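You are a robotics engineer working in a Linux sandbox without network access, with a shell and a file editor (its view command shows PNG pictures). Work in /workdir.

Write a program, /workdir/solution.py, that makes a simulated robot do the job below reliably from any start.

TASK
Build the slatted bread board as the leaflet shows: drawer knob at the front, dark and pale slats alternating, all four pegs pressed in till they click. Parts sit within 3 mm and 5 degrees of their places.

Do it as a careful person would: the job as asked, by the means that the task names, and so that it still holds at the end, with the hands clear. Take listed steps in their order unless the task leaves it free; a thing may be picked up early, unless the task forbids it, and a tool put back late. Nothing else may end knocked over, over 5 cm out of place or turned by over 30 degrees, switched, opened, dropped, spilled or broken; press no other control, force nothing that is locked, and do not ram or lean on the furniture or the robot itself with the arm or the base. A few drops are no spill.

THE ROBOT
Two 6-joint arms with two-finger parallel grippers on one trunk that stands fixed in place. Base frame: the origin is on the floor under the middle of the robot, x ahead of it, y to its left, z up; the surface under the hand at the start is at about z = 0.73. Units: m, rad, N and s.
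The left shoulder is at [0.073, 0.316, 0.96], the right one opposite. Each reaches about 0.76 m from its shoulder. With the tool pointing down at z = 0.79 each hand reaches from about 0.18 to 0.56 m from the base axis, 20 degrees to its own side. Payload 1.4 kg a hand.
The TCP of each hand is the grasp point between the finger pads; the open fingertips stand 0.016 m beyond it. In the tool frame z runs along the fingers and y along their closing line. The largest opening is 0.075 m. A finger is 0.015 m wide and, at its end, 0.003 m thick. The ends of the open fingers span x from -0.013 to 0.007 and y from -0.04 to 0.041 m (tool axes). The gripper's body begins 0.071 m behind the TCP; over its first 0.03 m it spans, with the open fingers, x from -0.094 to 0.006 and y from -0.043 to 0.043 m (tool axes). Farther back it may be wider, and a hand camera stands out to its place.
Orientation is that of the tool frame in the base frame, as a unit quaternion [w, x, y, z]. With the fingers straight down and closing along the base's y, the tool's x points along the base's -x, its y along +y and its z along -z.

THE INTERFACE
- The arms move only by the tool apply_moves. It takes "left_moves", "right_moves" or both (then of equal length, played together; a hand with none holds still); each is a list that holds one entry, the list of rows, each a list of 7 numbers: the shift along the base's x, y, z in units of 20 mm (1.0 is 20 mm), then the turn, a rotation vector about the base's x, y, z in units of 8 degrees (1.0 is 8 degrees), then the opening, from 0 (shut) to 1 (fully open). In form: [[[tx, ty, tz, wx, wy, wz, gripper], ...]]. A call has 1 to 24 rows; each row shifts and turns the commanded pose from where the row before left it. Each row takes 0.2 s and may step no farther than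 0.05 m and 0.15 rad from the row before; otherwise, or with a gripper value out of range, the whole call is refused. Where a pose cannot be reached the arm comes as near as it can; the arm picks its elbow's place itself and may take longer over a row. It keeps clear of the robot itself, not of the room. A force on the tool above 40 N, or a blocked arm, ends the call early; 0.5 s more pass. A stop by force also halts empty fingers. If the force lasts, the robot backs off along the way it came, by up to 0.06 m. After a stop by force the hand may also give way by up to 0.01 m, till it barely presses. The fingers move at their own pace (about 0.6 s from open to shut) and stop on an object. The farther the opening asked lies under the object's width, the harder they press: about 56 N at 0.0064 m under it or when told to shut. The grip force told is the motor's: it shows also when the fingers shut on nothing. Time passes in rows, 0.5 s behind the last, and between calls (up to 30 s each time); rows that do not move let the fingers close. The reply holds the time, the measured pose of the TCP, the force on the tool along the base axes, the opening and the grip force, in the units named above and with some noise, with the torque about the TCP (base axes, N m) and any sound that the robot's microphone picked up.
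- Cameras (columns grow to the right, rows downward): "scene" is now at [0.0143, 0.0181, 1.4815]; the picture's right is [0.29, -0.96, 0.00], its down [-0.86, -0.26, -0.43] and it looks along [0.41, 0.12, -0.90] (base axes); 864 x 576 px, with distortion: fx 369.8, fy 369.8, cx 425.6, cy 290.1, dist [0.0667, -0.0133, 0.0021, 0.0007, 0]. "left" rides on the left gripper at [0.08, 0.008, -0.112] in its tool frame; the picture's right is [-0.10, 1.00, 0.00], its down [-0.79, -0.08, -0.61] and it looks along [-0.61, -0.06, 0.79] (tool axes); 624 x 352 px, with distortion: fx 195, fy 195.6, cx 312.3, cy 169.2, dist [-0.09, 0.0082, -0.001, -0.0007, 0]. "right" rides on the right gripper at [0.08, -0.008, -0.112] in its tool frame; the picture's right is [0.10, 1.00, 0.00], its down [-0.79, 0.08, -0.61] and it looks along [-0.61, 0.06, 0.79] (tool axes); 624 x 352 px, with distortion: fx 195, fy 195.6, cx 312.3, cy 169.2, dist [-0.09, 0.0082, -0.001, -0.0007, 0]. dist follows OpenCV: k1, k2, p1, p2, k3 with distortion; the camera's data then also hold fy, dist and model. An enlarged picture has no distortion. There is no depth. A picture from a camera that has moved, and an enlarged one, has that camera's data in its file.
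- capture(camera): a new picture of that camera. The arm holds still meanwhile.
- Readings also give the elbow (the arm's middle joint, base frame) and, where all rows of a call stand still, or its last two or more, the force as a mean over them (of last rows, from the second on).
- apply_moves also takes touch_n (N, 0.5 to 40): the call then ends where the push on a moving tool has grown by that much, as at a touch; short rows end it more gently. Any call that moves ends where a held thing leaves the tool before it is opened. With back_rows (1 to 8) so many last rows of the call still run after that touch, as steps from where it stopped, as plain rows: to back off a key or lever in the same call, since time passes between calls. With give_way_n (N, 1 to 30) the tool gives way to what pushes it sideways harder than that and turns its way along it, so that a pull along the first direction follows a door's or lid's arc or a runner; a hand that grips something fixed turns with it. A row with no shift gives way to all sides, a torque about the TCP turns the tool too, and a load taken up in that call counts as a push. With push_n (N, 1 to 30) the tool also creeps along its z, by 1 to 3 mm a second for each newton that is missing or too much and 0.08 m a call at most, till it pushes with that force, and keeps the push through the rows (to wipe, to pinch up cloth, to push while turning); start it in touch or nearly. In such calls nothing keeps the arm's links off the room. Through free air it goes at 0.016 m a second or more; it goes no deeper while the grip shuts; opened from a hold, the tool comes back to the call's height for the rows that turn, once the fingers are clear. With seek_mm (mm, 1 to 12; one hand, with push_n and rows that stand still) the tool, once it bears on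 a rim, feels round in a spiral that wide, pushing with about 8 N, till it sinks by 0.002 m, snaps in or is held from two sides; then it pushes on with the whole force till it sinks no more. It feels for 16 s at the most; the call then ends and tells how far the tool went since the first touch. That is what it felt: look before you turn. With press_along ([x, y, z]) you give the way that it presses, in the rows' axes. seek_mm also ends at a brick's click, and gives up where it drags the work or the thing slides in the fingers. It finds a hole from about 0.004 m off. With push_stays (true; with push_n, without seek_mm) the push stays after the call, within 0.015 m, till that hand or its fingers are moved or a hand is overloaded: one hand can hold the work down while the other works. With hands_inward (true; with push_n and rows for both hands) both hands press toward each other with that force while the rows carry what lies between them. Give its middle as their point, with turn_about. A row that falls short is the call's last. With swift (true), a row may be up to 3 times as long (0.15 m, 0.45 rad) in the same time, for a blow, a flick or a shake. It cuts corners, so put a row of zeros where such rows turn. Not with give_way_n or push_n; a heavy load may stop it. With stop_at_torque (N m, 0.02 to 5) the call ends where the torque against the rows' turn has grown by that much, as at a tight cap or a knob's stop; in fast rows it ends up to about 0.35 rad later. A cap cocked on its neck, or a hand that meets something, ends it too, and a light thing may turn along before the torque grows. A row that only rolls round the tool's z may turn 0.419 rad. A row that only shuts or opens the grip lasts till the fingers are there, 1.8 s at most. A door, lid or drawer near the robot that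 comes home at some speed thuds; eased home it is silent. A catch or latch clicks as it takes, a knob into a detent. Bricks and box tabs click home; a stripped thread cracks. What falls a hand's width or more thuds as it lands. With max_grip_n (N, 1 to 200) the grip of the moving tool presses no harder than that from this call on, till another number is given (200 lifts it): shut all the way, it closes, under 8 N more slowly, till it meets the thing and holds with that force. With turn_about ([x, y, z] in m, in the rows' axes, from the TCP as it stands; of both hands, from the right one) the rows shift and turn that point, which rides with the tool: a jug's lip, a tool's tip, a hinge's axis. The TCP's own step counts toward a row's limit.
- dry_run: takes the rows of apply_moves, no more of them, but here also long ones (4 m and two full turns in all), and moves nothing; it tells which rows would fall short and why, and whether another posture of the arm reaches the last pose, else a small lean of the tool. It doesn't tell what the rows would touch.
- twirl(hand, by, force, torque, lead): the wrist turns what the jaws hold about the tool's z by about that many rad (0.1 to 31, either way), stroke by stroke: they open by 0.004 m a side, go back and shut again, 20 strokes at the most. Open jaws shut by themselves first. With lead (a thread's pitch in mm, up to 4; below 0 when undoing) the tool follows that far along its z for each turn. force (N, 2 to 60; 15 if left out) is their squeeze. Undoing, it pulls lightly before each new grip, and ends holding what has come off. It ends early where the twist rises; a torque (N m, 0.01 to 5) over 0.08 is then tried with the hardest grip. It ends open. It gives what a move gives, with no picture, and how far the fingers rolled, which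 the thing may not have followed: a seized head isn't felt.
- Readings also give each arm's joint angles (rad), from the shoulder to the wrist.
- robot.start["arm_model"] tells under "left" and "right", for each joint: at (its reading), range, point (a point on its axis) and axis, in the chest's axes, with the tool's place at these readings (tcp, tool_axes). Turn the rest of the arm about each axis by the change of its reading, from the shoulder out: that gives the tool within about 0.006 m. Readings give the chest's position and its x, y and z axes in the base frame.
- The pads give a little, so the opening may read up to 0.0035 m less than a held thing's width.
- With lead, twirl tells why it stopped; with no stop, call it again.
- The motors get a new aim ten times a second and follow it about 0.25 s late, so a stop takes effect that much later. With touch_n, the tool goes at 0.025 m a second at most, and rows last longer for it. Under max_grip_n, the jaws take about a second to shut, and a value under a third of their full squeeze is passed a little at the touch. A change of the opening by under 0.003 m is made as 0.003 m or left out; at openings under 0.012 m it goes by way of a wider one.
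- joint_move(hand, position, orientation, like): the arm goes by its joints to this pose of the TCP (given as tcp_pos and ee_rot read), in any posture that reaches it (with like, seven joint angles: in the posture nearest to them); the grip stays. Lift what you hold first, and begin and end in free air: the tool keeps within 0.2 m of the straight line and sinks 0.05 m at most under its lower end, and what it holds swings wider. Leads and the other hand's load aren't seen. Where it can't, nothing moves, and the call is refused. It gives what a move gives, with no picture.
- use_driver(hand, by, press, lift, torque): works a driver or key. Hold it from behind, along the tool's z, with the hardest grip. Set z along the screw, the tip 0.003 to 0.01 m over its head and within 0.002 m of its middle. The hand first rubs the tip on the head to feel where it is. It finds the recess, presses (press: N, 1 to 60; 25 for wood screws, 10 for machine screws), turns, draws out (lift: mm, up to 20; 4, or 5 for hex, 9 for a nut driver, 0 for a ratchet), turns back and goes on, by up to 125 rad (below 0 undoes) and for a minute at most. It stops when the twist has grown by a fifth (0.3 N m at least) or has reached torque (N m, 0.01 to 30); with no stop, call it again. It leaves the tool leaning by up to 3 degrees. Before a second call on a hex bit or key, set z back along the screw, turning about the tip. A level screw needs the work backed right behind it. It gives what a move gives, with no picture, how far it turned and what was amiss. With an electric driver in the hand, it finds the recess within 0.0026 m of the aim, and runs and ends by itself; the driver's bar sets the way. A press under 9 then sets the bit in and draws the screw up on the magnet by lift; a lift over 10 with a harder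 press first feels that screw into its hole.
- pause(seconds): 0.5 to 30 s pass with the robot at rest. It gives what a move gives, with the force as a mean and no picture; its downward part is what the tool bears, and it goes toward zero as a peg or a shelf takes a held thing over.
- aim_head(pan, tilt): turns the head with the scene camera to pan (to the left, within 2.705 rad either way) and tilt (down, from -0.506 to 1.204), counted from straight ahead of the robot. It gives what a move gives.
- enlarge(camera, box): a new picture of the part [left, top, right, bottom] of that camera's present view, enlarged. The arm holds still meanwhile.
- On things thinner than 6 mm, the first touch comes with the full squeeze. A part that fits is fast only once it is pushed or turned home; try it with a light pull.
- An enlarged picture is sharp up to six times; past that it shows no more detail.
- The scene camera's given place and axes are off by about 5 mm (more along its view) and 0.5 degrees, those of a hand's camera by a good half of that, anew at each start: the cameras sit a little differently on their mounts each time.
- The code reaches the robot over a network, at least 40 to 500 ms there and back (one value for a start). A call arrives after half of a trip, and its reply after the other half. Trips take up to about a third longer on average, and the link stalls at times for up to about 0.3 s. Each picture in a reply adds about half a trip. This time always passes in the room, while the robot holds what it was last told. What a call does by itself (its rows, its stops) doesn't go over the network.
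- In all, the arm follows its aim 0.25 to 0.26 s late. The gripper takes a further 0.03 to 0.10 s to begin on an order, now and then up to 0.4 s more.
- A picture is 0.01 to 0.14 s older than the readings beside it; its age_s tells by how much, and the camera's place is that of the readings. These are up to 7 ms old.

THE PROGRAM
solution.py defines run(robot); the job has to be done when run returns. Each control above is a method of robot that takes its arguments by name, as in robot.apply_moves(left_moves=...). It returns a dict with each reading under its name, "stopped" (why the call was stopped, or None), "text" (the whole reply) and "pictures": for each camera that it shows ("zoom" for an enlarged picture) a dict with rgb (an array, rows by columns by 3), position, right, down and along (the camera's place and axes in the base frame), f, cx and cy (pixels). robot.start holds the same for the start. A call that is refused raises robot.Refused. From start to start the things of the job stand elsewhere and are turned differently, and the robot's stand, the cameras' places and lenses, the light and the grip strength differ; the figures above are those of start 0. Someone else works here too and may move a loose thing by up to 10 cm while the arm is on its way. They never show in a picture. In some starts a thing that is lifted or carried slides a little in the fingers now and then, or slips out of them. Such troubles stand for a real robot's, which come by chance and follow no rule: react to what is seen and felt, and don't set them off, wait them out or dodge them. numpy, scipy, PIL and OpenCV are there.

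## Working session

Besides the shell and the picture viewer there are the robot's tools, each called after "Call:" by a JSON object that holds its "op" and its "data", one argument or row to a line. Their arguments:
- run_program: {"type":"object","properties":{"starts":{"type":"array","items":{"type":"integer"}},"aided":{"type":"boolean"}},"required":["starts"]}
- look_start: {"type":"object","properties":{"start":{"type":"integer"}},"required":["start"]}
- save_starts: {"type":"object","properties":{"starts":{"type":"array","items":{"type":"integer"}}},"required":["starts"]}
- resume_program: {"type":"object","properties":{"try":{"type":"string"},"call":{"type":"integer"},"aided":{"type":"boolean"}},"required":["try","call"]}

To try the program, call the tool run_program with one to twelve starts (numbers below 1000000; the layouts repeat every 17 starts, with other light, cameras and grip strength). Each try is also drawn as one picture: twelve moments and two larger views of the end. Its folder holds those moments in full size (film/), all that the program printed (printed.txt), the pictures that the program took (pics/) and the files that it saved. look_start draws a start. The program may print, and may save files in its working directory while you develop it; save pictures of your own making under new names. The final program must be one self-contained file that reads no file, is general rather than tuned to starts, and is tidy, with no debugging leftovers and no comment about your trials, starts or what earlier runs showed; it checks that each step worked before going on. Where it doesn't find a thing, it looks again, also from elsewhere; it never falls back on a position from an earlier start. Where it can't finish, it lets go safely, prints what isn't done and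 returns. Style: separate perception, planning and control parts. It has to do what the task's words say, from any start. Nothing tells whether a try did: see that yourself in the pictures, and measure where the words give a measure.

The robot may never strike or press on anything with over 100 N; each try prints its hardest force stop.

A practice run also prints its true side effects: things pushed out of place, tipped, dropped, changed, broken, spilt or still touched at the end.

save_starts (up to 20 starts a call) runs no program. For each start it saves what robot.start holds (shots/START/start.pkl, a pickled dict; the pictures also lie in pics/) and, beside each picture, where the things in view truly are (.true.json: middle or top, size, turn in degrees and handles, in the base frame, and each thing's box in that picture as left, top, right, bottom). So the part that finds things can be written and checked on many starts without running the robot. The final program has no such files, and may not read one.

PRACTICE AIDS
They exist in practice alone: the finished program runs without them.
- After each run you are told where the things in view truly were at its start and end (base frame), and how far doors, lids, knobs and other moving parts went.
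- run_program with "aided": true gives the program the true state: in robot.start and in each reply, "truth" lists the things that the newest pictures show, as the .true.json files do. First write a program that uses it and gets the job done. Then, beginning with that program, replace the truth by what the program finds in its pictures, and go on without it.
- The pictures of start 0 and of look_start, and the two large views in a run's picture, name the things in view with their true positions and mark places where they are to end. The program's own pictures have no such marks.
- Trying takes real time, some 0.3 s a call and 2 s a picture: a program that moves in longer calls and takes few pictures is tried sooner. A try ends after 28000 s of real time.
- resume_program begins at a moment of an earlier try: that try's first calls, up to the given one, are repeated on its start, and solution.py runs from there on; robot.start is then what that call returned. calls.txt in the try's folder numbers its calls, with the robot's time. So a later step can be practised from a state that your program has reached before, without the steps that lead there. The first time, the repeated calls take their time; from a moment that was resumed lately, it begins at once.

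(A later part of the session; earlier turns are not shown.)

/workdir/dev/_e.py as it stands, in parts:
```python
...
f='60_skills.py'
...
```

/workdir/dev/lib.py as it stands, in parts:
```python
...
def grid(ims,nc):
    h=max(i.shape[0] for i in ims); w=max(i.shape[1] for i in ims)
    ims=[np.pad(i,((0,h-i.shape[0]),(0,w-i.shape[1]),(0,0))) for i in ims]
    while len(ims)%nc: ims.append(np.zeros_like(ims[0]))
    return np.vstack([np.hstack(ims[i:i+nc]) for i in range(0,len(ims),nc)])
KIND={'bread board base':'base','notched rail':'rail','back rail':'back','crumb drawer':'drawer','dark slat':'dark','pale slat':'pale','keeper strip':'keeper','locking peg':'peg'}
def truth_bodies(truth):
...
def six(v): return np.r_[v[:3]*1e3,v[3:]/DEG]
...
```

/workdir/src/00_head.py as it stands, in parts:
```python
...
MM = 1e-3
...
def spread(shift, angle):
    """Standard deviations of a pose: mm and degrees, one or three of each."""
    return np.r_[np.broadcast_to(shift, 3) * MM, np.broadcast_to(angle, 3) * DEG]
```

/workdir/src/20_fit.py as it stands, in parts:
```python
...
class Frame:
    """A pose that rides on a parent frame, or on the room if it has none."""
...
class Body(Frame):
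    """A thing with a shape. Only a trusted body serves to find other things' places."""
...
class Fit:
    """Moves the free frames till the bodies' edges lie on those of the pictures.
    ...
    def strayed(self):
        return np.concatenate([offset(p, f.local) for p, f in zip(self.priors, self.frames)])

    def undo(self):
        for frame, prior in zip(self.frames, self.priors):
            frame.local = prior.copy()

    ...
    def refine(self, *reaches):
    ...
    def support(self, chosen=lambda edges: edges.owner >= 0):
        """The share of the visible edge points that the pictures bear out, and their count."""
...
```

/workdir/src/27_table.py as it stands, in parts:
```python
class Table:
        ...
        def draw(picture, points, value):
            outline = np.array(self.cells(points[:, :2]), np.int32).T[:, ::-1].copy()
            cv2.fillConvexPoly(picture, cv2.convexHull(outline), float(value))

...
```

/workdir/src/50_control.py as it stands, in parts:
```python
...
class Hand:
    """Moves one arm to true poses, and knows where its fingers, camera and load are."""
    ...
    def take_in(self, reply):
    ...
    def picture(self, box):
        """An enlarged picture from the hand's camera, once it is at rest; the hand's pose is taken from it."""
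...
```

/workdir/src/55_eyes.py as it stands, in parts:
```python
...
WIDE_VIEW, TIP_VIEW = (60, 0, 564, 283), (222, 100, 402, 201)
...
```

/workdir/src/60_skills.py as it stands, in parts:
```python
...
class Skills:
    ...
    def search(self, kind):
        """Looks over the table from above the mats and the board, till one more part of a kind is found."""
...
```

```bash
cd /workdir && cat src/20_fit.py
```

```text
# ---------------------------------------------------------------------------
# Perception: fitting edge models to pictures
# ---------------------------------------------------------------------------

class Frame:
    """A pose that rides on a parent frame, or on the room if it has none."""

    def __init__(self, local, parent=None):
        self.local, self.parent = local.copy(), parent

    @property
    def T(self):
        return self.local if self.parent is None else self.parent.T @ self.local

    def put(self, T):
        self.local = T.copy() if self.parent is None else inverse(self.parent.T) @ T

    def ride_on(self, parent):
        T = self.T
        self.parent = parent
        self.put(T)

    def chain(self):
        return [self] + (self.parent.chain() if self.parent else [])


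PROBE_GRID = np.array(list(itertools.product((0, 0.5, 1), np.linspace(0, 1, 7), (0, 1))))


class Body(Frame):
    """A thing with a shape. Only a trusted body serves to find other things' places."""

    def __init__(self, kind, local, parent=None, shape=None, trusted=True):
        super().__init__(local, parent)
        self.kind, self.trusted, self.misses = kind, trusted, 0
        self.shape = shape or SHAPES[kind]

    @property
    def corners(self):
        return carry(self.T, self.shape.corners)

    @property
    def probes(self):
        """A coarse grid of points through the body."""
        low, high = self.shape.bounds
        return carry(self.T, low + (high - low) * PROBE_GRID)

    @property
    def centre(self):
        return carry(self.T, np.mean(self.shape.bounds, 0))


def camera_pose(picture):
    u, _, vt = np.linalg.svd(np.c_[picture["right"], picture["down"], picture["along"]])
    return pose(picture["position"], u @ vt)


class View:
    """An undistorted picture and the frame of the camera that took it."""

    def __init__(self, picture, frame):
        self.frame, self.rgb = frame, picture["rgb"]
        self.image = cv2.GaussianBlur(self.rgb.astype(np.float32), (0, 0), 0.7)
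        self.f = float(picture["f"])
        self.middle = np.array([picture["cx"], picture["cy"]], float)
        self.size = np.array(self.rgb.shape[1::-1])

    def project(self, points):
        local = carry(inverse(self.frame.T), points)
        depth = local[..., 2]
        return local[..., :2] / np.maximum(depth, 1e-3)[..., None] * self.f + self.middle, depth

    def shows(self, points, margin=3):
        uv, depth = self.project(points)
        return (depth > 0.02) & ((uv > margin) & (uv < self.size - 1 - margin)).all(-1)

    def rays(self, uv):
        """Directions through pixels, scaled to unit depth."""
        return np.c_[(uv - self.middle) / self.f, np.ones(len(uv))] @ self.frame.T[:3, :3].T

    def sample(self, uv):
        uv = uv.astype(np.float32)
        return cv2.remap(self.image, uv[..., 0], uv[..., 1], cv2.INTER_LINEAR,
                         borderMode=cv2.BORDER_REPLICATE)


def cast(origin, rays, bodies):
    """Depth, shaded colour and body number (-1: table) that each ray meets first."""
    depth = np.where(rays[:, 2] < -1e-3, (TABLE_Z - origin[2]) / np.minimum(rays[:, 2], -1e-3), 9.0)
    colour = np.tile(np.array(COLOURS["table"], float), (len(rays), 1))
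    owner = np.full(len(rays), -1)
    for number, body in enumerate(bodies):
        T = body.T
        start, local = (origin - T[:3, 3]) @ T[:3, :3], rays @ T[:3, :3]
        reciprocal = 1 / np.where(np.abs(local) < 1e-9, 1e-9, local)

        def through(low, high, among):
            a, b = (low - start) * reciprocal[among], (high - start) * reciprocal[among]
            enter, leave = np.minimum(a, b).max(1), np.maximum(a, b).min(1)
            return among[(enter <= leave) & (leave > 0) & (enter < depth[among])]

        near = through(*body.shape.bounds, np.arange(len(rays)))
        for planes, albedo, low, high in body.shape.solids if len(near) else ():
            some = through(low, high, near)
            if not len(some):
                continue
            slope = local[some] @ planes[:, :3].T
            slope[np.abs(slope) < 1e-9] = 1e-9
            t = -(planes[:, :3] @ start + planes[:, 3]) / slope
            entries = np.where(slope < 0, t, -np.inf)
            enter, leave = entries.max(1), np.where(slope > 0, t, np.inf).min(1)
            hit = (enter <= leave) & (enter > 0) & (enter < depth[some])
            rise = planes[entries.argmax(1)[hit], :3] @ T[2, :3]
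            some = some[hit]
            depth[some], owner[some] = enter[hit], number
            colour[some] = albedo * (0.62 + 0.38 * rise)[:, None]
    return depth, colour, owner


def outline_points(view, body, gap):
    """Points about gap pixels apart on all edges of a body, with tangents, in its frame."""
    shape, to_camera = body.shape, inverse(view.frame.T) @ body.T
    eye = inverse(to_camera)[:3, 3]
    lines = list(shape.lines)
    for foot, top, radius in shape.tubes:
        axis = unit(top - foot)
        toward = (eye - foot) - axis * ((eye - foot) @ axis)
        sine = radius / max(np.linalg.norm(toward), 1e-6)
        for side in (-1, 1) if sine < 0.9 else ():
            out = unit(toward) * sine + side * np.sqrt(1 - sine ** 2) * np.cross(axis, unit(toward))
            lines.append((foot + out * radius, top + out * radius))
    points, tangents = [], []
    if lines:
        ends = np.array(lines)
        seen = carry(to_camera, ends)
        scale = view.f / np.maximum(seen[..., 2].mean(1), 0.08)
        along = ends[:, 1] - ends[:, 0]
        counts = np.clip(np.linalg.norm(along, axis=1) * scale / gap, 1, 60).astype(int)
        line = np.repeat(np.arange(len(lines)), counts)
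        part = (np.concatenate([np.arange(n) for n in counts]) + 0.5) / counts[line]
        points.append(ends[line, 0] + part[:, None] * along[line])
        tangents.append(unit(along)[line])
    for centre, across, radius in shape.rings:
        size = radius * view.f / max(carry(to_camera, centre)[2], 0.05)
        if size > 2.5:
            count = int(np.clip(9 * size / gap, 8, 28))
            a = np.arange(count) * 2 * np.pi / count
            points.append(centre + radius * np.c_[np.cos(a), np.sin(a)] @ across.T)
            tangents.append(np.c_[-np.sin(a), np.cos(a)] @ across.T)
    if not points:
        return np.zeros((0, 3)), np.zeros((0, 3))
    return np.vstack(points), np.vstack(tangents)


CONTRAST = np.array([[0.33, 0.34, 0.33], [1.1, 0.0, -1.1], [-0.8, 1.6, -0.8]])
RECESS_SHADE = 0.3


class Edges:
    """The model edges that a view should show, and how strong an edge the
    picture has at each distance up to reach pixels from them."""

    def __init__(self, view, bodies, measured, reach, gap):
        self.view, self.reach, self.bodies = view, reach, bodies
        local, heading, world, ahead, owner = [], [], [], [], []
        for body in measured:
            points, tangents = outline_points(view, body, gap)
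            local.append(points)
            heading.append(tangents)
            world.append(carry(body.T, points))
            ahead.append(carry(body.T, points + 1e-4 * tangents))
            owner.append(np.full(len(points), bodies.index(body)))
        local, heading, world, ahead, owner = map(np.concatenate, (local, heading, world, ahead, owner))
        uv, depth = view.project(world)
        along = view.project(ahead)[0] - uv
        steep = np.linalg.norm(along, axis=1) < 0.25e-4 * view.f / np.maximum(depth, 1e-3)
        keep = view.shows(world) & ~steep
        local, heading, owner, uv, depth = (x[keep] for x in (local, heading, owner, uv, depth))
        normal = unit(along[keep]) @ np.array([[0.0, 1.0], [-1.0, 0.0]])

        sides = np.vstack([uv + k * normal for k in (-2.2, -0.5, 0.5, 2.2)])
        met, colour, met_owner = cast(view.frame.T[:3, 3], view.rays(sides), bodies)
        met, met_owner = met.reshape(4, -1), met_owner.reshape(4, -1)
        shade = np.log(colour + 12).reshape(4, -1, 3) @ CONTRAST.T
        built = np.array([b.kind != "mat" for b in bodies] + [False])[met_owner]
        shade[..., 0] -= RECESS_SHADE * (built & (met > depth + 5 * MM))
        step, wide_step = shade[2] - shade[1], shade[3] - shade[0]
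        slack = 0.7 * MM + 3 * depth / view.f
        on_it = ((met_owner[1:3] == owner) & (np.abs(met[1:3] - depth) < 3 * slack)).any(0)
        hiding = np.array([b.kind == "robot" for b in bodies] + [False])[met_owner].any(0)
        keep = (on_it & (met[1:3].min(0) > depth - 3 * slack) & ~hiding
                & (np.linalg.norm(step, axis=1) > 0.1)
                & (np.linalg.norm(wide_step - step, axis=1) < 0.6 * np.linalg.norm(step, axis=1)))
        self.local, self.heading, self.owner = local[keep], heading[keep], owner[keep]
        self.uv, self.normal, self.depth = uv[keep], normal[keep], depth[keep]
        self.noise = np.hypot(0.5, 0.2 * MM * view.f / self.depth)
        self.strength = self._profiles(step[keep])

    def _profiles(self, step):
        if not len(step):
            return np.zeros((0, 2 * self.reach + 1))
        distances = np.arange(-self.reach - 3, self.reach + 4)
        rgb = self.view.sample(self.uv[:, None] + distances[:, None] * self.normal[:, None])
        change = np.gradient(rgb, axis=1) / (gaussian_filter1d(rgb, 4, axis=1) + 12) @ CONTRAST.T
        wanted = unit(step * (0.7, 1, 1))
        agreeing = np.einsum("ntc,nc->nt", change, wanted)
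        purity = agreeing / (np.linalg.norm(change, axis=2) + 1e-6)
        size = np.minimum(np.linalg.norm(step, axis=1), 0.8)[:, None]
        strength = np.maximum(agreeing, 0) * np.clip(purity / 0.6, 0, 1) / (0.2 * size)
        return strength[:, 3:-3]

    def peaks(self, count=4):
        """Distances and weights of the strongest edges across each model point."""
        s = self.strength
        before, here, after = s[:, :-2], s[:, 1:-1], s[:, 2:]
        height = np.where((here > before) & (here >= after) & (here > 0.15), here, 0)
        best = np.argsort(-height, axis=1)[:, :count]
        before, here, after, height = (np.take_along_axis(x, best, 1)
                                       for x in (before, here, after, height))
        fine = 0.5 * (after - before) / np.maximum(2 * here - before - after, 1e-6)
        return best + 1 - self.reach + np.clip(fine, -0.5, 0.5), np.tanh(1.5 * height)

    def linearise(self, frames):
        """How far the points have moved across their edges, and the derivative by the frames."""
        poses = np.array([b.T for b in self.bodies])[self.owner]
        world = np.einsum("nij,nj->ni", poses[:, :3, :3], self.local) + poses[:, :3, 3]
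        uv, depth = self.view.project(world)
        moved = ((uv - self.uv) * self.normal).sum(1)
        slope = np.c_[self.normal * self.view.f, -((uv - self.view.middle) * self.normal).sum(1)]
        slope = (slope / np.maximum(depth, 0.02)[:, None]) @ self.view.frame.T[:3, :3].T
        jacobian = np.zeros((len(world), 6 * len(frames)))
        for k, frame in enumerate(frames):
            sign = np.array([frame in b.chain() for b in self.bodies], float)[self.owner]
            sign -= frame in self.view.frame.chain()
            some = np.flatnonzero(sign)
            T, pull = frame.T, slope[some] * sign[some, None]
            jacobian[some, 6 * k:6 * k + 3] = pull @ T[:3, :3]
            jacobian[some, 6 * k + 3:6 * k + 6] = np.cross(world[some] - T[:3, 3], pull) @ T[:3, :3]
        return moved, jacobian


class Fit:
    """Moves the free frames till the bodies' edges lie on those of the pictures.

    free maps each frame to the spread of its present pose, which is its prior.
    """

    def __init__(self, views, bodies, free, measured=None):
        self.views, self.bodies, self.frames = views, list(bodies), list(free)
        self.measured = list(measured or [b for b in bodies if b.trusted])
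        self.priors = [f.local.copy() for f in self.frames]
        self.sigma = np.concatenate([free[f] for f in self.frames] or [[]])
        self.covariance = np.diag(self.sigma ** 2)
        self.edges = []

    def measure(self, reach, gap):
        """reach is the search distance in metres at the depth of the measured bodies."""
        self.edges = []
        for view in self.views:
            shown = [b for b in self.measured if view.shows(b.probes).any()]
            if shown:
                depth = max(np.median([view.project(b.centre)[1] for b in shown]), 0.1)
                pixels = int(np.clip(reach * view.f / depth, 5, 70))
                self.edges.append(Edges(view, self.bodies, shown, pixels, gap))

    def apply(self, change):
        for frame, six in zip(self.frames, change.reshape(-1, 6)):
            frame.local = frame.local @ nudge(six)

    def strayed(self):
        return np.concatenate([offset(p, f.local) for p, f in zip(self.priors, self.frames)])

    def undo(self):
        for frame, prior in zip(self.frames, self.priors):
            frame.local = prior.copy()

    def search(self, reach, tries=1500):
        """Tries poses drawn from the priors, narrowing down on the best."""
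        self.measure(reach, 16)
        random = np.random.default_rng(0)
        jacobians = [e.linearise(self.frames)[1].astype(np.float32) for e in self.edges]
        start = self.strayed()
        draws = random.normal(size=(tries, len(self.sigma))) * self.sigma - start
        draws[0] = 0
        for blur in (0.12, 0.07, 0.04, 0.02):
            score = -0.5 * (((draws + start) / self.sigma) ** 2).sum(1)
            for e, jacobian in zip(self.edges, jacobians):
                width = max(blur * e.reach, 1.0)
                soft = gaussian_filter1d(np.tanh(1.5 * e.strength), width, axis=1, mode="constant")
                soft = np.pad(np.tanh(soft * (0.6 + 0.8 * width)), ((0, 0), (1, 1)))
                at = np.rint(jacobian @ draws.T.astype(np.float32)).astype(int) + e.reach + 1
                score += np.take_along_axis(soft, np.clip(at, 0, 2 * e.reach + 2), 1).sum(0)
            best = draws[np.argsort(-score)[:tries // 40]]
            parents = best[random.integers(len(best), size=(3, tries))]
            draws = (parents[0] + 0.5 * (parents[1] - parents[2])
                     + random.normal(size=draws.shape) * self.sigma * blur)
            draws[:len(best)] = best
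        self.apply(best[0])
        return self

    def refine(self, *reaches):
        for reach in reaches:
            self.measure(reach, 7 if reach < 2 * MM else 12)
            peaks = [e.peaks() for e in self.edges]
            for narrowing in (0.6, 0.45, 0.3, 0.2, 0.12, 0.08):
                normal = np.diag(self.sigma ** -2.0)
                pull = -self.strayed() / self.sigma ** 2
                for e, (distance, weight) in zip(self.edges, peaks):
                    moved, jacobian = e.linearise(self.frames)
                    width = np.maximum(narrowing * e.reach, 1.6 * e.noise)[:, None]
                    miss = distance - moved[:, None]
                    like = weight * np.exp(-0.5 * (miss / width) ** 2)
                    total = like.sum(1)
                    miss = (like * miss).sum(1) / np.maximum(total, 1e-9)
                    weighted = jacobian.T * (total / (total + 0.25) / (2.5 * e.noise) ** 2)
                    normal += weighted @ jacobian
                    pull += weighted @ miss
                self.covariance = np.linalg.inv(normal)
                self.apply(self.covariance @ pull)
        return self

    def support(self, chosen=lambda edges: edges.owner >= 0):
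        """The share of the visible edge points that the pictures bear out, and their count."""
        good = count = 0
        for e in self.edges:
            distance, weight = e.peaks()
            miss = np.abs(distance - e.linearise([])[0][:, None])
            found = ((miss < 2.2 * e.noise[:, None]) & (weight > 0.3)).any(1)[chosen(e)]
            good, count = good + found.sum(), count + len(found)
        return good / max(count, 1), count

    def quality(self, part):
        """The support for one part; a bar's ends have to be right as well as its sides."""
        share, count = self.support()
        if part.kind not in ("base", "peg"):
            axis = 0 if part.kind == "drawer" else 1
            end = part.shape.bounds[1][axis] - 20 * MM
            ends, seen = self.support(
                lambda e: (np.abs(e.local[:, axis]) > end) & (np.abs(e.heading[:, axis]) < 0.7))
            share = min(share, ends + 0.15) if seen > 2 else share
        return share if count >= 10 else 0.0
```

```bash
cd /workdir && cat src/50_control.py; sed -n 1,60p dev/tail.py
```

```text
# ---------------------------------------------------------------------------
# Control: one hand
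# ---------------------------------------------------------------------------

FULL_OPENING = 75 * MM
ROW_SHIFT, ROW_TURN, ROWS_PER_CALL = 20 * MM, 8 * DEG, 24
FAST, GENTLE = 40 * MM, 8 * MM
SHORTFALL = re.compile(r"row (?P<row>\d+): .*?short by (?P<shift>[\d.]+) m and (?P<turn>[\d.]+) rad")


def between(A, B, t):
    return pose(A[:3, 3] + t * (B[:3, 3] - A[:3, 3]), A @ turn(*t * rotvec(inverse(A) @ B)))


def paced(poses, step, ease=True):
    """Poses for successive rows along a path; eased, it starts and ends at half speed."""
    ways = [offset(A, B) for A, B in zip(poses, poses[1:])]
    angle = min(step / 0.08, 0.125)
    lengths = [max(np.linalg.norm(w[:3]) / step, np.linalg.norm(w[3:]) / angle, 1e-6) for w in ways]
    marks = np.r_[0, np.cumsum(lengths)]
    speeds = np.ones(int(np.ceil(marks[-1])))
    if ease and marks[-1] > 0.5:
        speeds = np.r_[0.5, speeds[1:], 0.5]
    places = np.interp(np.cumsum(speeds) / speeds.sum() * marks[-1], marks, np.arange(len(marks)))
    starts = np.minimum(places.astype(int), len(ways) - 1)
    return [between(poses[k], poses[k + 1], p - k) for k, p in zip(starts, places)]


class Hand:
    """Moves one arm to true poses, and knows where its fingers, camera and load are."""

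    def __init__(self, robot, side):
        self.robot, self.side, start = robot, side, robot.start
        model = start["arm_model"][side]
        chest = pose(start["chest position"], np.array(start["chest axes"]).T)
        self.model = Calibration(Kinematics(model, chest))
        self.reading = self.command = chest @ pose(model["tcp"], np.array(model["tool_axes"]).T)
        self.lens = start["pictures"][side]
        self.mount = inverse(self.reading) @ camera_pose(self.lens)
        self.seen_at = self.reading
        self.frame = Frame(self.reading)
        self.camera = Frame(self.mount, self.frame)
        self.fingers = {s: Body("robot", np.eye(4), self.frame, FINGERS[s], False) for s in FINGERS}
        self.bodies = [Body("robot", np.eye(4), self.frame, PALM, False), *self.fingers.values()]
        self.opening, self.load, self.parked, self.calibrated = FULL_OPENING, None, False, False
        self.load_width, self.shortfall, self.mishaps = 0.0, 0.0, []
        self.take_in(start)

    def take_in(self, reply):
        self.reply = reply
        self.reading = pose(reply[self.side + "_tcp_pos"], from_quaternion(reply[self.side + "_ee_rot"]))
        self.width, self.elbow = reply[self.side + "_width"], reply[self.side + "_elbow"]
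        self.upthrust = reply[self.side + "_wrist_force"][2]
        self.frame.local = self.model.true(self.reading)
        for side, finger in self.fingers.items():
            finger.local = pose((0, side * self.width / 2, 0))

    def arm(self):
        """What else of the arm may hide things from the scene camera, roughly."""
        elbow = carry(inverse(self.frame.T), self.elbow) / MM
        shape = Shape().hull(CAMERA_ARM.corners / MM, "robot")
        shape.rod((-44, 0, -240), elbow, 45, "robot", outline=False)
        return Body("robot", np.eye(4), self.frame, shape, False)

    def in_steps(self, targets):
        """Commands for successive rows that lead through some targets, none too long for a row or a joint."""
        steps = []
        for A, B in zip([self.command] + targets, targets):
            shift, twist = np.linalg.norm(offset(A, B).reshape(2, 3), axis=1)
            bend = np.ptp(self.model.kinematics.joints(np.array([A, B]))[:, 2])
            count = int(max(shift / 0.049, twist / 0.148, bend / 0.2)) + 1
            steps += [between(A, B, (k + 1) / count) for k in range(count)]
        return steps

    def row(self, A, B):
        shift, twist = B[:3, 3] - A[:3, 3], rotvec(B @ inverse(A))
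        return np.r_[shift / ROW_SHIFT, twist / ROW_TURN, self.opening / FULL_OPENING].round(5).tolist()

    def play(self, poses, **options):
        """Rows through true poses; gives why they were stopped, or None. It goes on after a near miss."""
        steps = self.in_steps([self.model.reading(T) for T in poses])
        self.parked = False
        while steps:
            batch, steps = steps[:ROWS_PER_CALL], steps[ROWS_PER_CALL:]
            rows = [self.row(A, B) for A, B in zip([self.command] + batch, batch)]
            self.take_in(self.robot.apply_moves(**{self.side + "_moves": [rows]}, **options))
            stopped, fell_short = self.reply["stopped"], "out of reach" in self.reply["text"]
            self.command = self.reading if stopped or fell_short or "push_n" in options else batch[-1]
            self.mind_load()
            if stopped:
                return stopped
            if fell_short:
                miss = SHORTFALL.search(self.reply["text"])
                if not miss or float(miss["shift"]) > 15 * MM or float(miss["turn"]) > 6 * DEG:
                    return "a pose was out of reach"
                steps = self.in_steps(batch[int(miss["row"]):] + steps)
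        return None

    def heard_click(self):
        return any(sound in str(self.reply.get("heard")) for sound in ("click", "snap"))

    def mind_load(self):
        part = self.load
        if part and (self.width < self.load_width - 4 * MM or "left the tool" in (self.reply["stopped"] or "")):
            part.ride_on(None)
            self.load = None
            raise Setback("the %s slipped out of the fingers" % part.kind)

    def trace(self, poses, step=GENTLE):
        """Goes through poses that may bring it into light touch with the work."""
        path = [self.aim] + list(poses)
        stopped = self.play([T for leg in zip(path, path[1:]) for T in paced(leg, step, ease=False)])
        if stopped:
            raise Setback(stopped)

    @property
    def aim(self):
        return self.model.true(self.command)

    def follow(self, legs, step=FAST):
        """Goes along paths in free air, and takes up half of what the arm then falls short by."""
        legs = [[self.aim] + legs[0][1:]] + legs[1:]
        stopped = self.play([T for leg in legs for T in paced(leg, step)])
        if stopped:
            raise Setback(stopped)
        self.shortfall, twist = np.linalg.norm(offset(self.command, self.reading).reshape(2, 3), axis=1)
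        share = 1 / max(2, self.shortfall / (6 * MM), twist / (3 * DEG))
        self.command = between(self.command, self.reading, share)

    def go(self, T, step=FAST):
        self.follow([[self.aim, T]], step)

    def settle(self, T, points, tolerance, tries=4):
        """Goes to a pose till the given points of the tool are within tolerance of their places."""
        for _ in range(tries):
            miss = carry(self.frame.T, points) - carry(T, points)
            if np.linalg.norm(miss * (1, 1, 0.4), axis=1).max() < tolerance:
                break
            self.go(T, GENTLE)
            if self.shortfall > 8 * MM:
                raise Setback("something holds the %s hand back" % self.side)

    def relax(self):
        """Stops pulling or pushing on whatever holds the hand back."""
        self.play(paced([self.aim, self.model.true(self.reading)], GENTLE, ease=False))

    def set_opening(self, opening):
        self.opening = opening
        return self.play([self.aim])

    def picture(self, box):
        """An enlarged picture from the hand's camera, once it is at rest; the hand's pose is taken from it."""
        for _ in range(4):
            picture = self.robot.enlarge(camera=self.side, box=list(box))["pictures"]["zoom"]
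            before, self.reading = self.reading, camera_pose(picture) @ inverse(self.mount)
            shift, twist = np.linalg.norm(offset(before, self.reading).reshape(2, 3), axis=1)
            if shift < 2.3 * MM and twist < 0.4 * DEG:
                break
        self.model.drift(self.seen_at, self.reading)
        self.seen_at = self.reading
        self.frame.local = self.model.true(self.reading)
        return View(picture, self.camera)




# ======================= development only =======================
import pickle, resource, time, traceback
np.set_printoptions(precision=1, suppress=True, linewidth=200)
LIMIT = 5400; _T0 = time.time(); _LOG = []; _STREAM = open("log.stream", "wb"); _NOTES = open("notes.txt", "w"); _CLOCK = [0.0]


def note(*words):
    text = " ".join("%.2f" % w if isinstance(w, float) else str(np.array(w).ravel()) if isinstance(w, (np.ndarray, list, tuple)) else str(w) for w in words)
    _NOTES.write("%d %.0f %s\n" % (len(_LOG), _CLOCK[0], text)); _NOTES.flush()


class Recorder:
    def __init__(self, robot):
        self.robot, self.start, self.Refused = robot, robot.start, robot.Refused

    def __getattr__(self, name):
        def call(**kw):
            if time.time() - _T0 > LIMIT: raise RuntimeError('dev time limit')
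            reply = getattr(self.robot, name)(**kw)
            _LOG.append(0); pickle.dump((name, kw, reply), _STREAM); _STREAM.flush(); _CLOCK[0] = reply.get("time_s", _CLOCK[0])
            if reply.get("stopped"): note("STOP", reply["stopped"][:90])
            if reply.get("heard"): note("SOUND", reply["heard"])
            if "out of reach" in reply["text"]: note("REACH")
            return reply
        return call


def run(robot):
    pickle.dump(robot.start, _STREAM); rec = Recorder(robot); t0 = time.time(); job = None
    try:
        job = Job(rec)
        DEV(job)
    except Exception:
        note(traceback.format_exc()); print(traceback.format_exc()[-200:])
    finally:
        print("done", len(job.done), "clicked", len(job.clicked), "real %.0f" % (time.time() - t0), "MB", resource.getrusage(resource.RUSAGE_SELF).ru_maxrss // 1024)


def DEV(job):
    if not job.work(): job.give_up()

PATIENCE = 4
```

```bash
cd /workdir && ls -la runs/019_start158/log.pkl; head -20 runs/019_start158/calls.txt | cut -c1-200; ls runs/019_start158/pics | head -20; cat runs/019_start158/pics/$(ls runs/019_start158/pics | grep json | sed -n 12p); cat tmp/a.txt; df -h /workdir | tail -1
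```

```text
-rw-r--r-- 1 agent agent 67140942 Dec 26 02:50 runs/019_start158/log.pkl
1 0.9 s apply_moves
2 4.2 s apply_moves
3 5.1 s apply_moves
4 8.1 s apply_moves
5 9.4 s aim_head
6 9.6 s capture
7 9.9 s enlarge
8 11.1 s enlarge
9 11.4 s enlarge
10 11.8 s enlarge
11 12.1 s enlarge
12 26.5 s apply_moves
13 26.7 s enlarge
14 27.6 s enlarge
15 30.5 s apply_moves
16 30.7 s enlarge
17 31.5 s enlarge
18 34.4 s apply_moves
19 34.7 s enlarge
20 37.0 s apply_moves
000_left.json
000_left.png
000_right.json
000_right.png
000_scene.json
000_scene.png
007_scene.json
007_scene.png
008_zoom.json
008_zoom.png
009_zoom.json
009_zoom.png
010_zoom.json
010_zoom.png
011_zoom.json
011_zoom.png
012_zoom.json
012_zoom.png
015_zoom.json
015_zoom.png
{"position": [0.3665, -0.138, 0.9734], "right": [-0.8112, 0.5841, 0.0283], "down": [0.501, 0.6692, 0.5488], "along": [0.3016, 0.4594, -0.8355], "f": 186.5, "cx": 310.3, "cy": 210.4, "age_s": 0.099}/dev/vda        252G   38G   44G  47% /
```

```bash
cd /workdir/dev && cat > t115.py <<'E'
# collects the finger pictures of logged runs
from lib import *
out=[]
for run in sorted(os.listdir('/workdir/runs')):
    if run[:3] not in ('013','015','016','017','018','019') or not os.path.exists(f'/workdir/runs/{run}/log.pkl'): continue
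    S,L=pickle.load(open(f'/workdir/runs/{run}/log.pkl','rb'))
    for k,(n,kw,r) in enumerate(L):
        if n=='enlarge' and tuple(kw['box'])==TIP_VIEW:
            side=kw['camera']
            prev=next(x[2] for x in L[k::-1] if x[0]=='apply_moves')
            st={a:b for a,b in S.items() if a!='pictures'}; st['pictures']={side:{a:b for a,b in S['pictures'][side].items() if a!='rgb'}}
            out.append((run,k,side,st,{a:b for a,b in prev.items() if a!='pictures'},r['pictures']['zoom']))
pickle.dump(out,open('/workdir/snaps/tips.pkl','wb')); print(len(out))
E
time python3 t115.py; cat ../tmp/a.txt; sed -n '/^FINGERS/,/^$/p;/^def finger/,/^$/p' ../src/10_shapes.py; grep -n "FINGER\|PALM" ../src/10_shapes.py
```

```text
145
def finger_shape(side):
    """A finger in the tool's axes, with its pad on y = 0."""
    def level(z, far, thick):
        return np.array([(x, side * y, z) for x in (far, 6.5) for y in (0, thick)], float)

FINGERS = {side: finger_shape(side) for side in (-1, 1)}
PALM = palm_shape()
CAMERA_ARM = Shape().box((0, 106), (-22, 22), (-135, -98), "robot")

170:FINGERS = {side: finger_shape(side) for side in (-1, 1)}
171:PALM = palm_shape()
real	0m25.264s
user	0m10.702s
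sys	0m7.072s
```

```bash
cd /workdir/dev && sed -n '150,174p' ../src/10_shapes.py; cat > t116.py <<'E'
from lib import *
import types
D=pickle.load(open('/workdir/snaps/tips.pkl','rb'))
def setup(d):
    run,k,side,st,prev,pic=d
    rb=types.SimpleNamespace(start=st,enlarge=lambda **kw:{'pictures':{'zoom':pic}})
    h=Hand(rb,side); h.take_in(prev); view=h.picture(TIP_VIEW)
    tips=Frame(h.frame.T); fingers=[Body("finger", f.local, tips, f.shape) for f in h.fingers.values()]
    return h,view,tips,fingers,truth_bodies([t for t in prev.get('truth',[]) if t['name'] in KIND])
if __name__=='__main__':
  R=[]
  for d in D:
    h,view,tips,fingers,B=setup(d)
    fit=Fit([view],B+fingers,{tips:spread(3,0.02)},fingers); s=fit.search(9*MM,800).refine(3*MM,1.5*MM,0.8*MM).support(); a=six(fit.strayed())[:3]; fit.undo()
    fit=Fit([view],B+fingers,{tips:spread(6,0.02)},fingers); s2=fit.search(18*MM,3000).refine(3*MM,1.5*MM,0.8*MM).support(); b=six(fit.strayed())[:3]
    each=[fit.support(lambda e:e.owner==len(B)+i)[0] for i in (0,1)]
    print(d[0],d[1],d[2],'%.2f %d'%s,a,'| %.2f'%s2[0],b,np.array(each),'***' if np.abs(a-b).max()>1 else ''); R.append(b)
  print(np.mean(R,0),np.std(R,0),np.abs(R).max(0))
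E
time python3 t116.py > ../tmp/b.txt; grep '\*\*\*' ../tmp/b.txt; tail -1 ../tmp/b.txt; sort -k4,4n ../tmp/b.txt | head -12
```

```text
    def level(z, far, thick):
        return np.array([(x, side * y, z) for x in (far, 6.5) for y in (0, thick)], float)

    levels = [level(15.5, -5.3, 2.5), level(-11.5, -28.7, 7.6), level(-53, -72, 24.5),
              level(-68, -94, 24.5)]
    shape = Shape()
    for lower, upper in zip(levels, levels[1:]):
        shape.hull(np.vstack([lower, upper]), "robot")
    tip, knee, shin = (points * MM for points in levels[:3])
    shape.lines = [(tip[0], knee[0]), (tip[0], tip[2]), (tip[2], tip[3]), (tip[3], knee[3]),
                   (knee[3], shin[3])]
    return shape


def palm_shape():
    shape = Shape().box((-94, 8), (-45, 45), (-75, -60), "robot", outline=False)
    shape.box((-80, -8), (-55, 55), (-103, -70), "robot", outline=False)
    return shape.rod((-44, 0, -100), (-44, 0, -250), 34, "robot", outline=False)


FINGERS = {side: finger_shape(side) for side in (-1, 1)}
PALM = palm_shape()
CAMERA_ARM = Shape().box((0, 106), (-22, 22), (-135, -98), "robot")


018_start146 13 right 0.50 126 [-0.96  3.24 -0.62] | 0.67 [-3.11  4.61  3.05] [0.41 1.  ] ***
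019_start158 13 right 0.56 128 [ 4.79 -3.03  0.19] | 0.86 [ 9.29 -5.66 -7.76] [0.74 0.97] ***
019_start158 16 right 0.52 124 [ 4.21 -2.69  1.2 ] | 0.91 [ 9.38 -5.7  -7.95] [0.82 0.99] ***
019_start158 48 right 0.59 129 [ 5.07 -3.18 -0.38] | 0.87 [ 9.27 -5.63 -7.73] [0.72 1.  ] ***
019_start158 51 right 0.54 127 [ 4.39 -2.82  1.1 ] | 0.90 [ 9.31 -5.71 -7.64] [0.81 0.99] ***
019_start158 132 right 0.56 129 [ 5.14 -3.24 -0.46] | 0.91 [ 9.23 -5.63 -7.62] [0.81 1.  ] ***
019_start158 135 right 0.52 127 [ 4.93 -3.11 -0.04] | 0.89 [ 9.33 -5.66 -7.76] [0.82 0.95] ***
[ 0.04 -0.62 -1.07] [3.19 2.18 3.2 ] [9.38 5.71 7.95]
[ 0.04 -0.62 -1.07] [3.19 2.18 3.2 ] [9.38 5.71 7.95]
018_start146 13 right 0.50 126 [-0.96  3.24 -0.62] | 0.67 [-3.11  4.61  3.05] [0.41 1.  ] ***
019_start158 135 right 0.52 127 [ 4.93 -3.11 -0.04] | 0.89 [ 9.33 -5.66 -7.76] [0.82 0.95] ***
019_start158 16 right 0.52 124 [ 4.21 -2.69  1.2 ] | 0.91 [ 9.38 -5.7  -7.95] [0.82 0.99] ***
019_start158 51 right 0.54 127 [ 4.39 -2.82  1.1 ] | 0.90 [ 9.31 -5.71 -7.64] [0.81 0.99] ***
019_start158 13 right 0.56 128 [ 4.79 -3.03  0.19] | 0.86 [ 9.29 -5.66 -7.76] [0.74 0.97] ***
019_start158 132 right 0.56 129 [ 5.14 -3.24 -0.46] | 0.91 [ 9.23 -5.63 -7.62] [0.81 1.  ] ***
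019_start158 48 right 0.59 129 [ 5.07 -3.18 -0.38] | 0.87 [ 9.27 -5.63 -7.73] [0.72 1.  ] ***
019_start163 13 right 0.69 127 [ 0.78  0.45 -1.25] | 0.69 [ 0.79  0.45 -1.29] [0.39 1.  ] 
017_start133 13 right 0.70 127 [ 2.25 -0.18 -2.35] | 0.71 [ 2.28 -0.19 -2.43] [0.43 1.  ] 
016_start116 13 right 0.71 124 [-1.1   1.4  -3.23] | 0.71 [-1.08  1.39 -3.3 ] [0.44 1.  ] 
013_start65 13 right 0.72 125 [-0.37  0.68 -1.77] | 0.72 [-0.36  0.67 -1.81] [0.45 1.  ] 
real	0m14.556s
user	0m14.304s
sys	0m0.160s
```

```bash
cd /workdir/dev && grep "018_start146" ../tmp/b.txt; awk '{print}' ../tmp/b.txt | sed 's/.*| //' | sort -n | awk '{print $1}' | tr '\n' ' ' ; cat > t117.py <<'E'
from t116 import *
ims=[]
for d in D:
    if (d[0],d[1]) in (('018_start146',13),('019_start163',13),('019_start158',13),('017_start133',13)):
        h,view,tips,fingers,B=setup(d)
        fit=Fit([view],B+fingers,{tips:spread(6,0.02)},fingers); s2=fit.search(18*MM,3000).refine(3*MM,1.5*MM,0.8*MM).support()
        ims.append(draw(fit,0,1))
cv2.imwrite('/workdir/tmp/a.png',grid(ims,2))
E
python3 t117.py; cat ../tmp/a.txt
```

```text
018_start146 13 right 0.50 126 [-0.96  3.24 -0.62] | 0.67 [-3.11  4.61  3.05] [0.41 1.  ] ***
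018_start146 83 left 0.95 129 [-2.52 -3.63  3.4 ] | 0.95 [-2.53 -3.63  3.46] [0.98 0.91] 
[ 0.67 0.69 0.71 0.71 0.72 0.73 0.75 0.76 0.77 0.77 0.79 0.80 0.80 0.81 0.81 0.81 0.81 0.82 0.82 0.82 0.82 0.83 0.83 0.83 0.84 0.85 0.86 0.86 0.86 0.86 0.87 0.87 0.87 0.87 0.88 0.89 0.89 0.90 0.90 0.90 0.90 0.91 0.91 0.91 0.91 0.91 0.91 0.91 0.92 0.92 0.93 0.93 0.93 0.93 0.93 0.93 0.93 0.94 0.94 0.94 0.94 0.94 0.94 0.94 0.94 0.94 0.94 0.94 0.94 0.94 0.94 0.95 0.95 0.95 0.95 0.95 0.95 0.95 0.95 0.95 0.96 0.96 0.96 0.96 0.96 0.96 0.96 0.96 0.96 0.96 0.96 0.96 0.97 0.97 0.97 0.97 0.97 0.97 0.97 0.97 0.97 0.97 0.97 0.98 0.98 0.98 0.98 0.98 0.98 0.98 0.98 0.98 0.98 0.98 0.98 0.98 0.98 0.98 0.98 0.98 0.98 0.98 0.98 0.98 0.98 0.98 0.98 0.98 0.98 0.98 0.98 0.98 0.98 0.98 0.98 0.98 0.98 0.99 0.99 0.99 0.99 0.99 0.99 1.00 1.00 Stopped, because the dark isn't where it was. Not done: dark slat 7, pale slat 6, pale slat 4, pale slat 2, right keeper, left keeper, back right peg, back left peg, front right peg, front left peg, pressing the back right peg, pressing the back left peg, pressing the front right peg, pressing the front left peg.
019_start160 204 287 287
```

View /workdir/tmp/a.png

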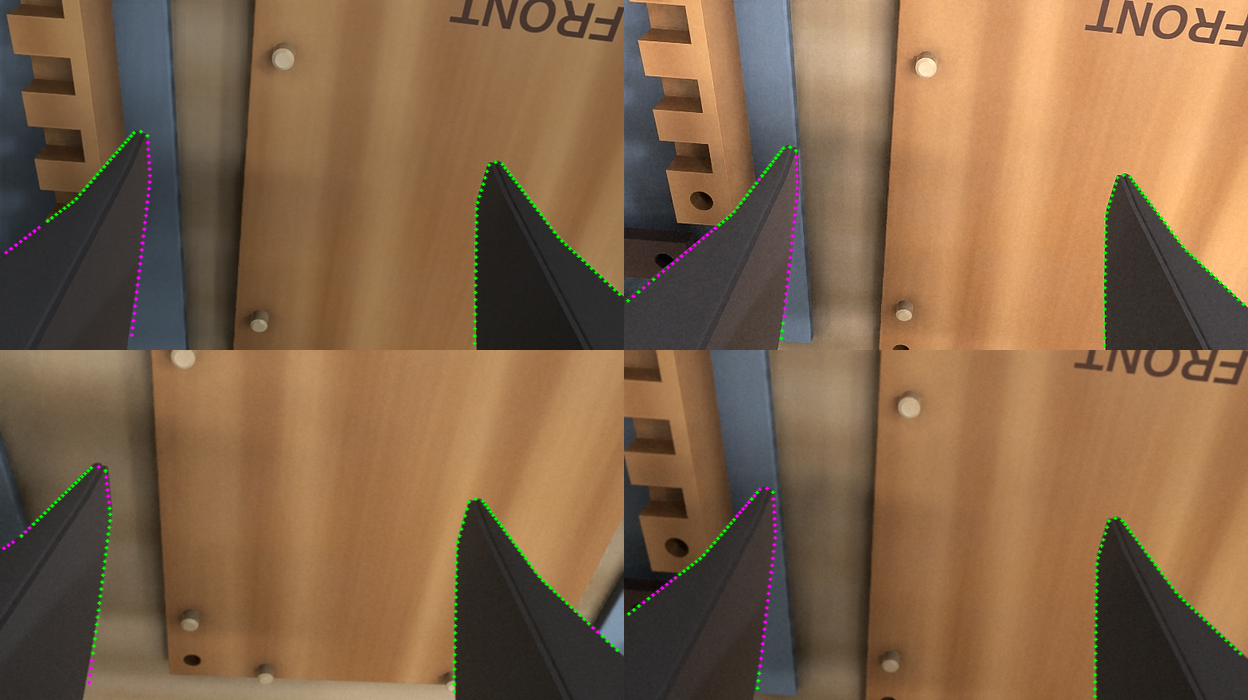

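```bash
cd /workdir && sed -n '/^class Calibration/,$p' src/30_arm.py; head -30 runs/019_start158/notes.txt
```

```text
class Calibration:
    """A Kalman filter for the joints' offsets and the arm's place in the room.

    It turns the pose that the motors read into the true one and back.
    """

    PIVOT = pose((0.38, 0.0, 0.8))
    DRIFT = np.r_[np.full(6, 0.06 * DEG), spread(0.9, 0.12)]

    def __init__(self, kinematics):
        self.kinematics, self.state = kinematics, np.zeros(12)
        self.covariance = np.diag(np.r_[np.array([1, 1.2, 1, 3, 1.3, 3]) * DEG, spread(14, 0.6)] ** 2)
        usual = pose(kinematics.foot * (1, 0.5, 0) + (0.3, 0, 0.82)) @ turn(y=np.pi)
        self.update(usual, usual, np.diag(spread(6, 100) ** 2))

    def stand(self, state):
        return self.PIVOT @ nudge(state[6:]) @ inverse(self.PIVOT)

    def true(self, reading, state=None):
        state = self.state if state is None else state
        q = self.kinematics.joints(reading)
        rest = inverse(self.kinematics.forward(q)) @ reading
        return self.stand(state) @ self.kinematics.forward(q + state[:6]) @ rest

    def reading(self, true):
        T = inverse(self.stand(self.state)) @ true
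        q = self.kinematics.joints(T)
        return self.kinematics.forward(q - self.state[:6]) @ inverse(self.kinematics.forward(q)) @ T

    def room(self, true):
        """How far, in rad, true poses are from a joint stop, or a stretched or folded arm."""
        kinematics = self.kinematics
        q = kinematics.joints(inverse(self.stand(self.state)) @ true) - self.state[:6]
        to_stops = np.minimum(q - kinematics.low, kinematics.high - q).min(-1)
        to_stretched, to_folded = 0.3 * (q[..., 2] - 0.42), 2.74 - q[..., 2] - 0.25 * np.maximum(q[..., 3], 0)
        return np.minimum(to_stops, np.minimum(to_stretched, to_folded))

    def slope(self, reading):
        T = self.true(reading)
        return np.array([offset(T, self.true(reading, self.state + 1e-3 * e)) / 1e-3
                         for e in np.eye(12)]).T

    def doubt(self, reading):
        H = self.slope(reading)
        return np.sqrt(np.diag(H @ self.covariance @ H.T))

    def loosen(self, amount):
        self.covariance = self.covariance + np.diag(self.DRIFT ** 2) * amount

    def drift(self, before, after):
        """The model holds less well the farther the arm has gone."""
        way = offset(before, after)
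        self.loosen(min(np.linalg.norm(way[:3]) / 0.2 + np.linalg.norm(way[3:]) / 1.0 + 0.05, 2.0))

    def update(self, reading, seen, covariance):
        H = self.slope(reading)
        gain = self.covariance @ H.T @ np.linalg.inv(H @ self.covariance @ H.T + covariance)
        self.state = self.state + gain @ offset(self.true(reading), seen)
        self.covariance = self.covariance - gain @ H @ self.covariance


11 9 MOVE right rail right 6.69 0 True w 24.00 p 0.00
19 34 seen rail 0.77 0.77 [-0.2 -0.6  0.  -0.  -0.  -0.2]
21 37 seen rail 0.81 0.82 [-0.1  0.3  0.  -0.  -0.   0. ]
23 41 shut 23.70 [-0.8  0.5  0.6  0.2 -0.1  0.1]
25 43 held 0.42 [92] [-0.1  0.  -0.3  0.1 -0.2 -0.2]
25 43 slid? 0.69 [96] [-0.3 -1.2 -0.   4.3 -0.3  3.1]
27 47 look? 0.25 414 [ 1.7  8.9  0.9  0.6 -0.2  0.3]
27 47 held 0.61 [95] [ 0.  -0.2 -0.2  0.1 -0.  -0.2]
27 47 slid? 0.86 [105] [-0.4 -1.5  0.5  4.2  1.1 -2.8]
32 55 REACH
33 56 REACH
34 57 REACH
35 58 REACH
36 59 REACH
37 60 REACH
38 61 REACH
39 62 REACH
40 63 REACH
41 64 REACH
42 65 REACH
43 66 REACH
44 66 REACH
45 67 REACH
46 69 MOVE right rail right 1.75 0 False w 24.00 p 10.00
54 81 look? 0.28 577 [-3.2  2.7  3.3 -1.1 -0.9  0.2]
54 81 seen rail 0.75 0.75 [10.3  2.2  0.  -0.   0.   1. ]
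56 83 seen rail 0.58 0.58 [ 0.4  0.7 -0.  -0.   0.  -0.1]
58 86 shut 23.70 [ 0.1  0.5  0.4 -0.2  0.1  0.1]
60 88 held 0.29 [102] [-1.3 -0.3 -0.6 -0.  -0.6  0.7]
60 88 slid? 0.45 [98] [-1.  -0.8 -0.8  2.3 -1.3  3.9]
```

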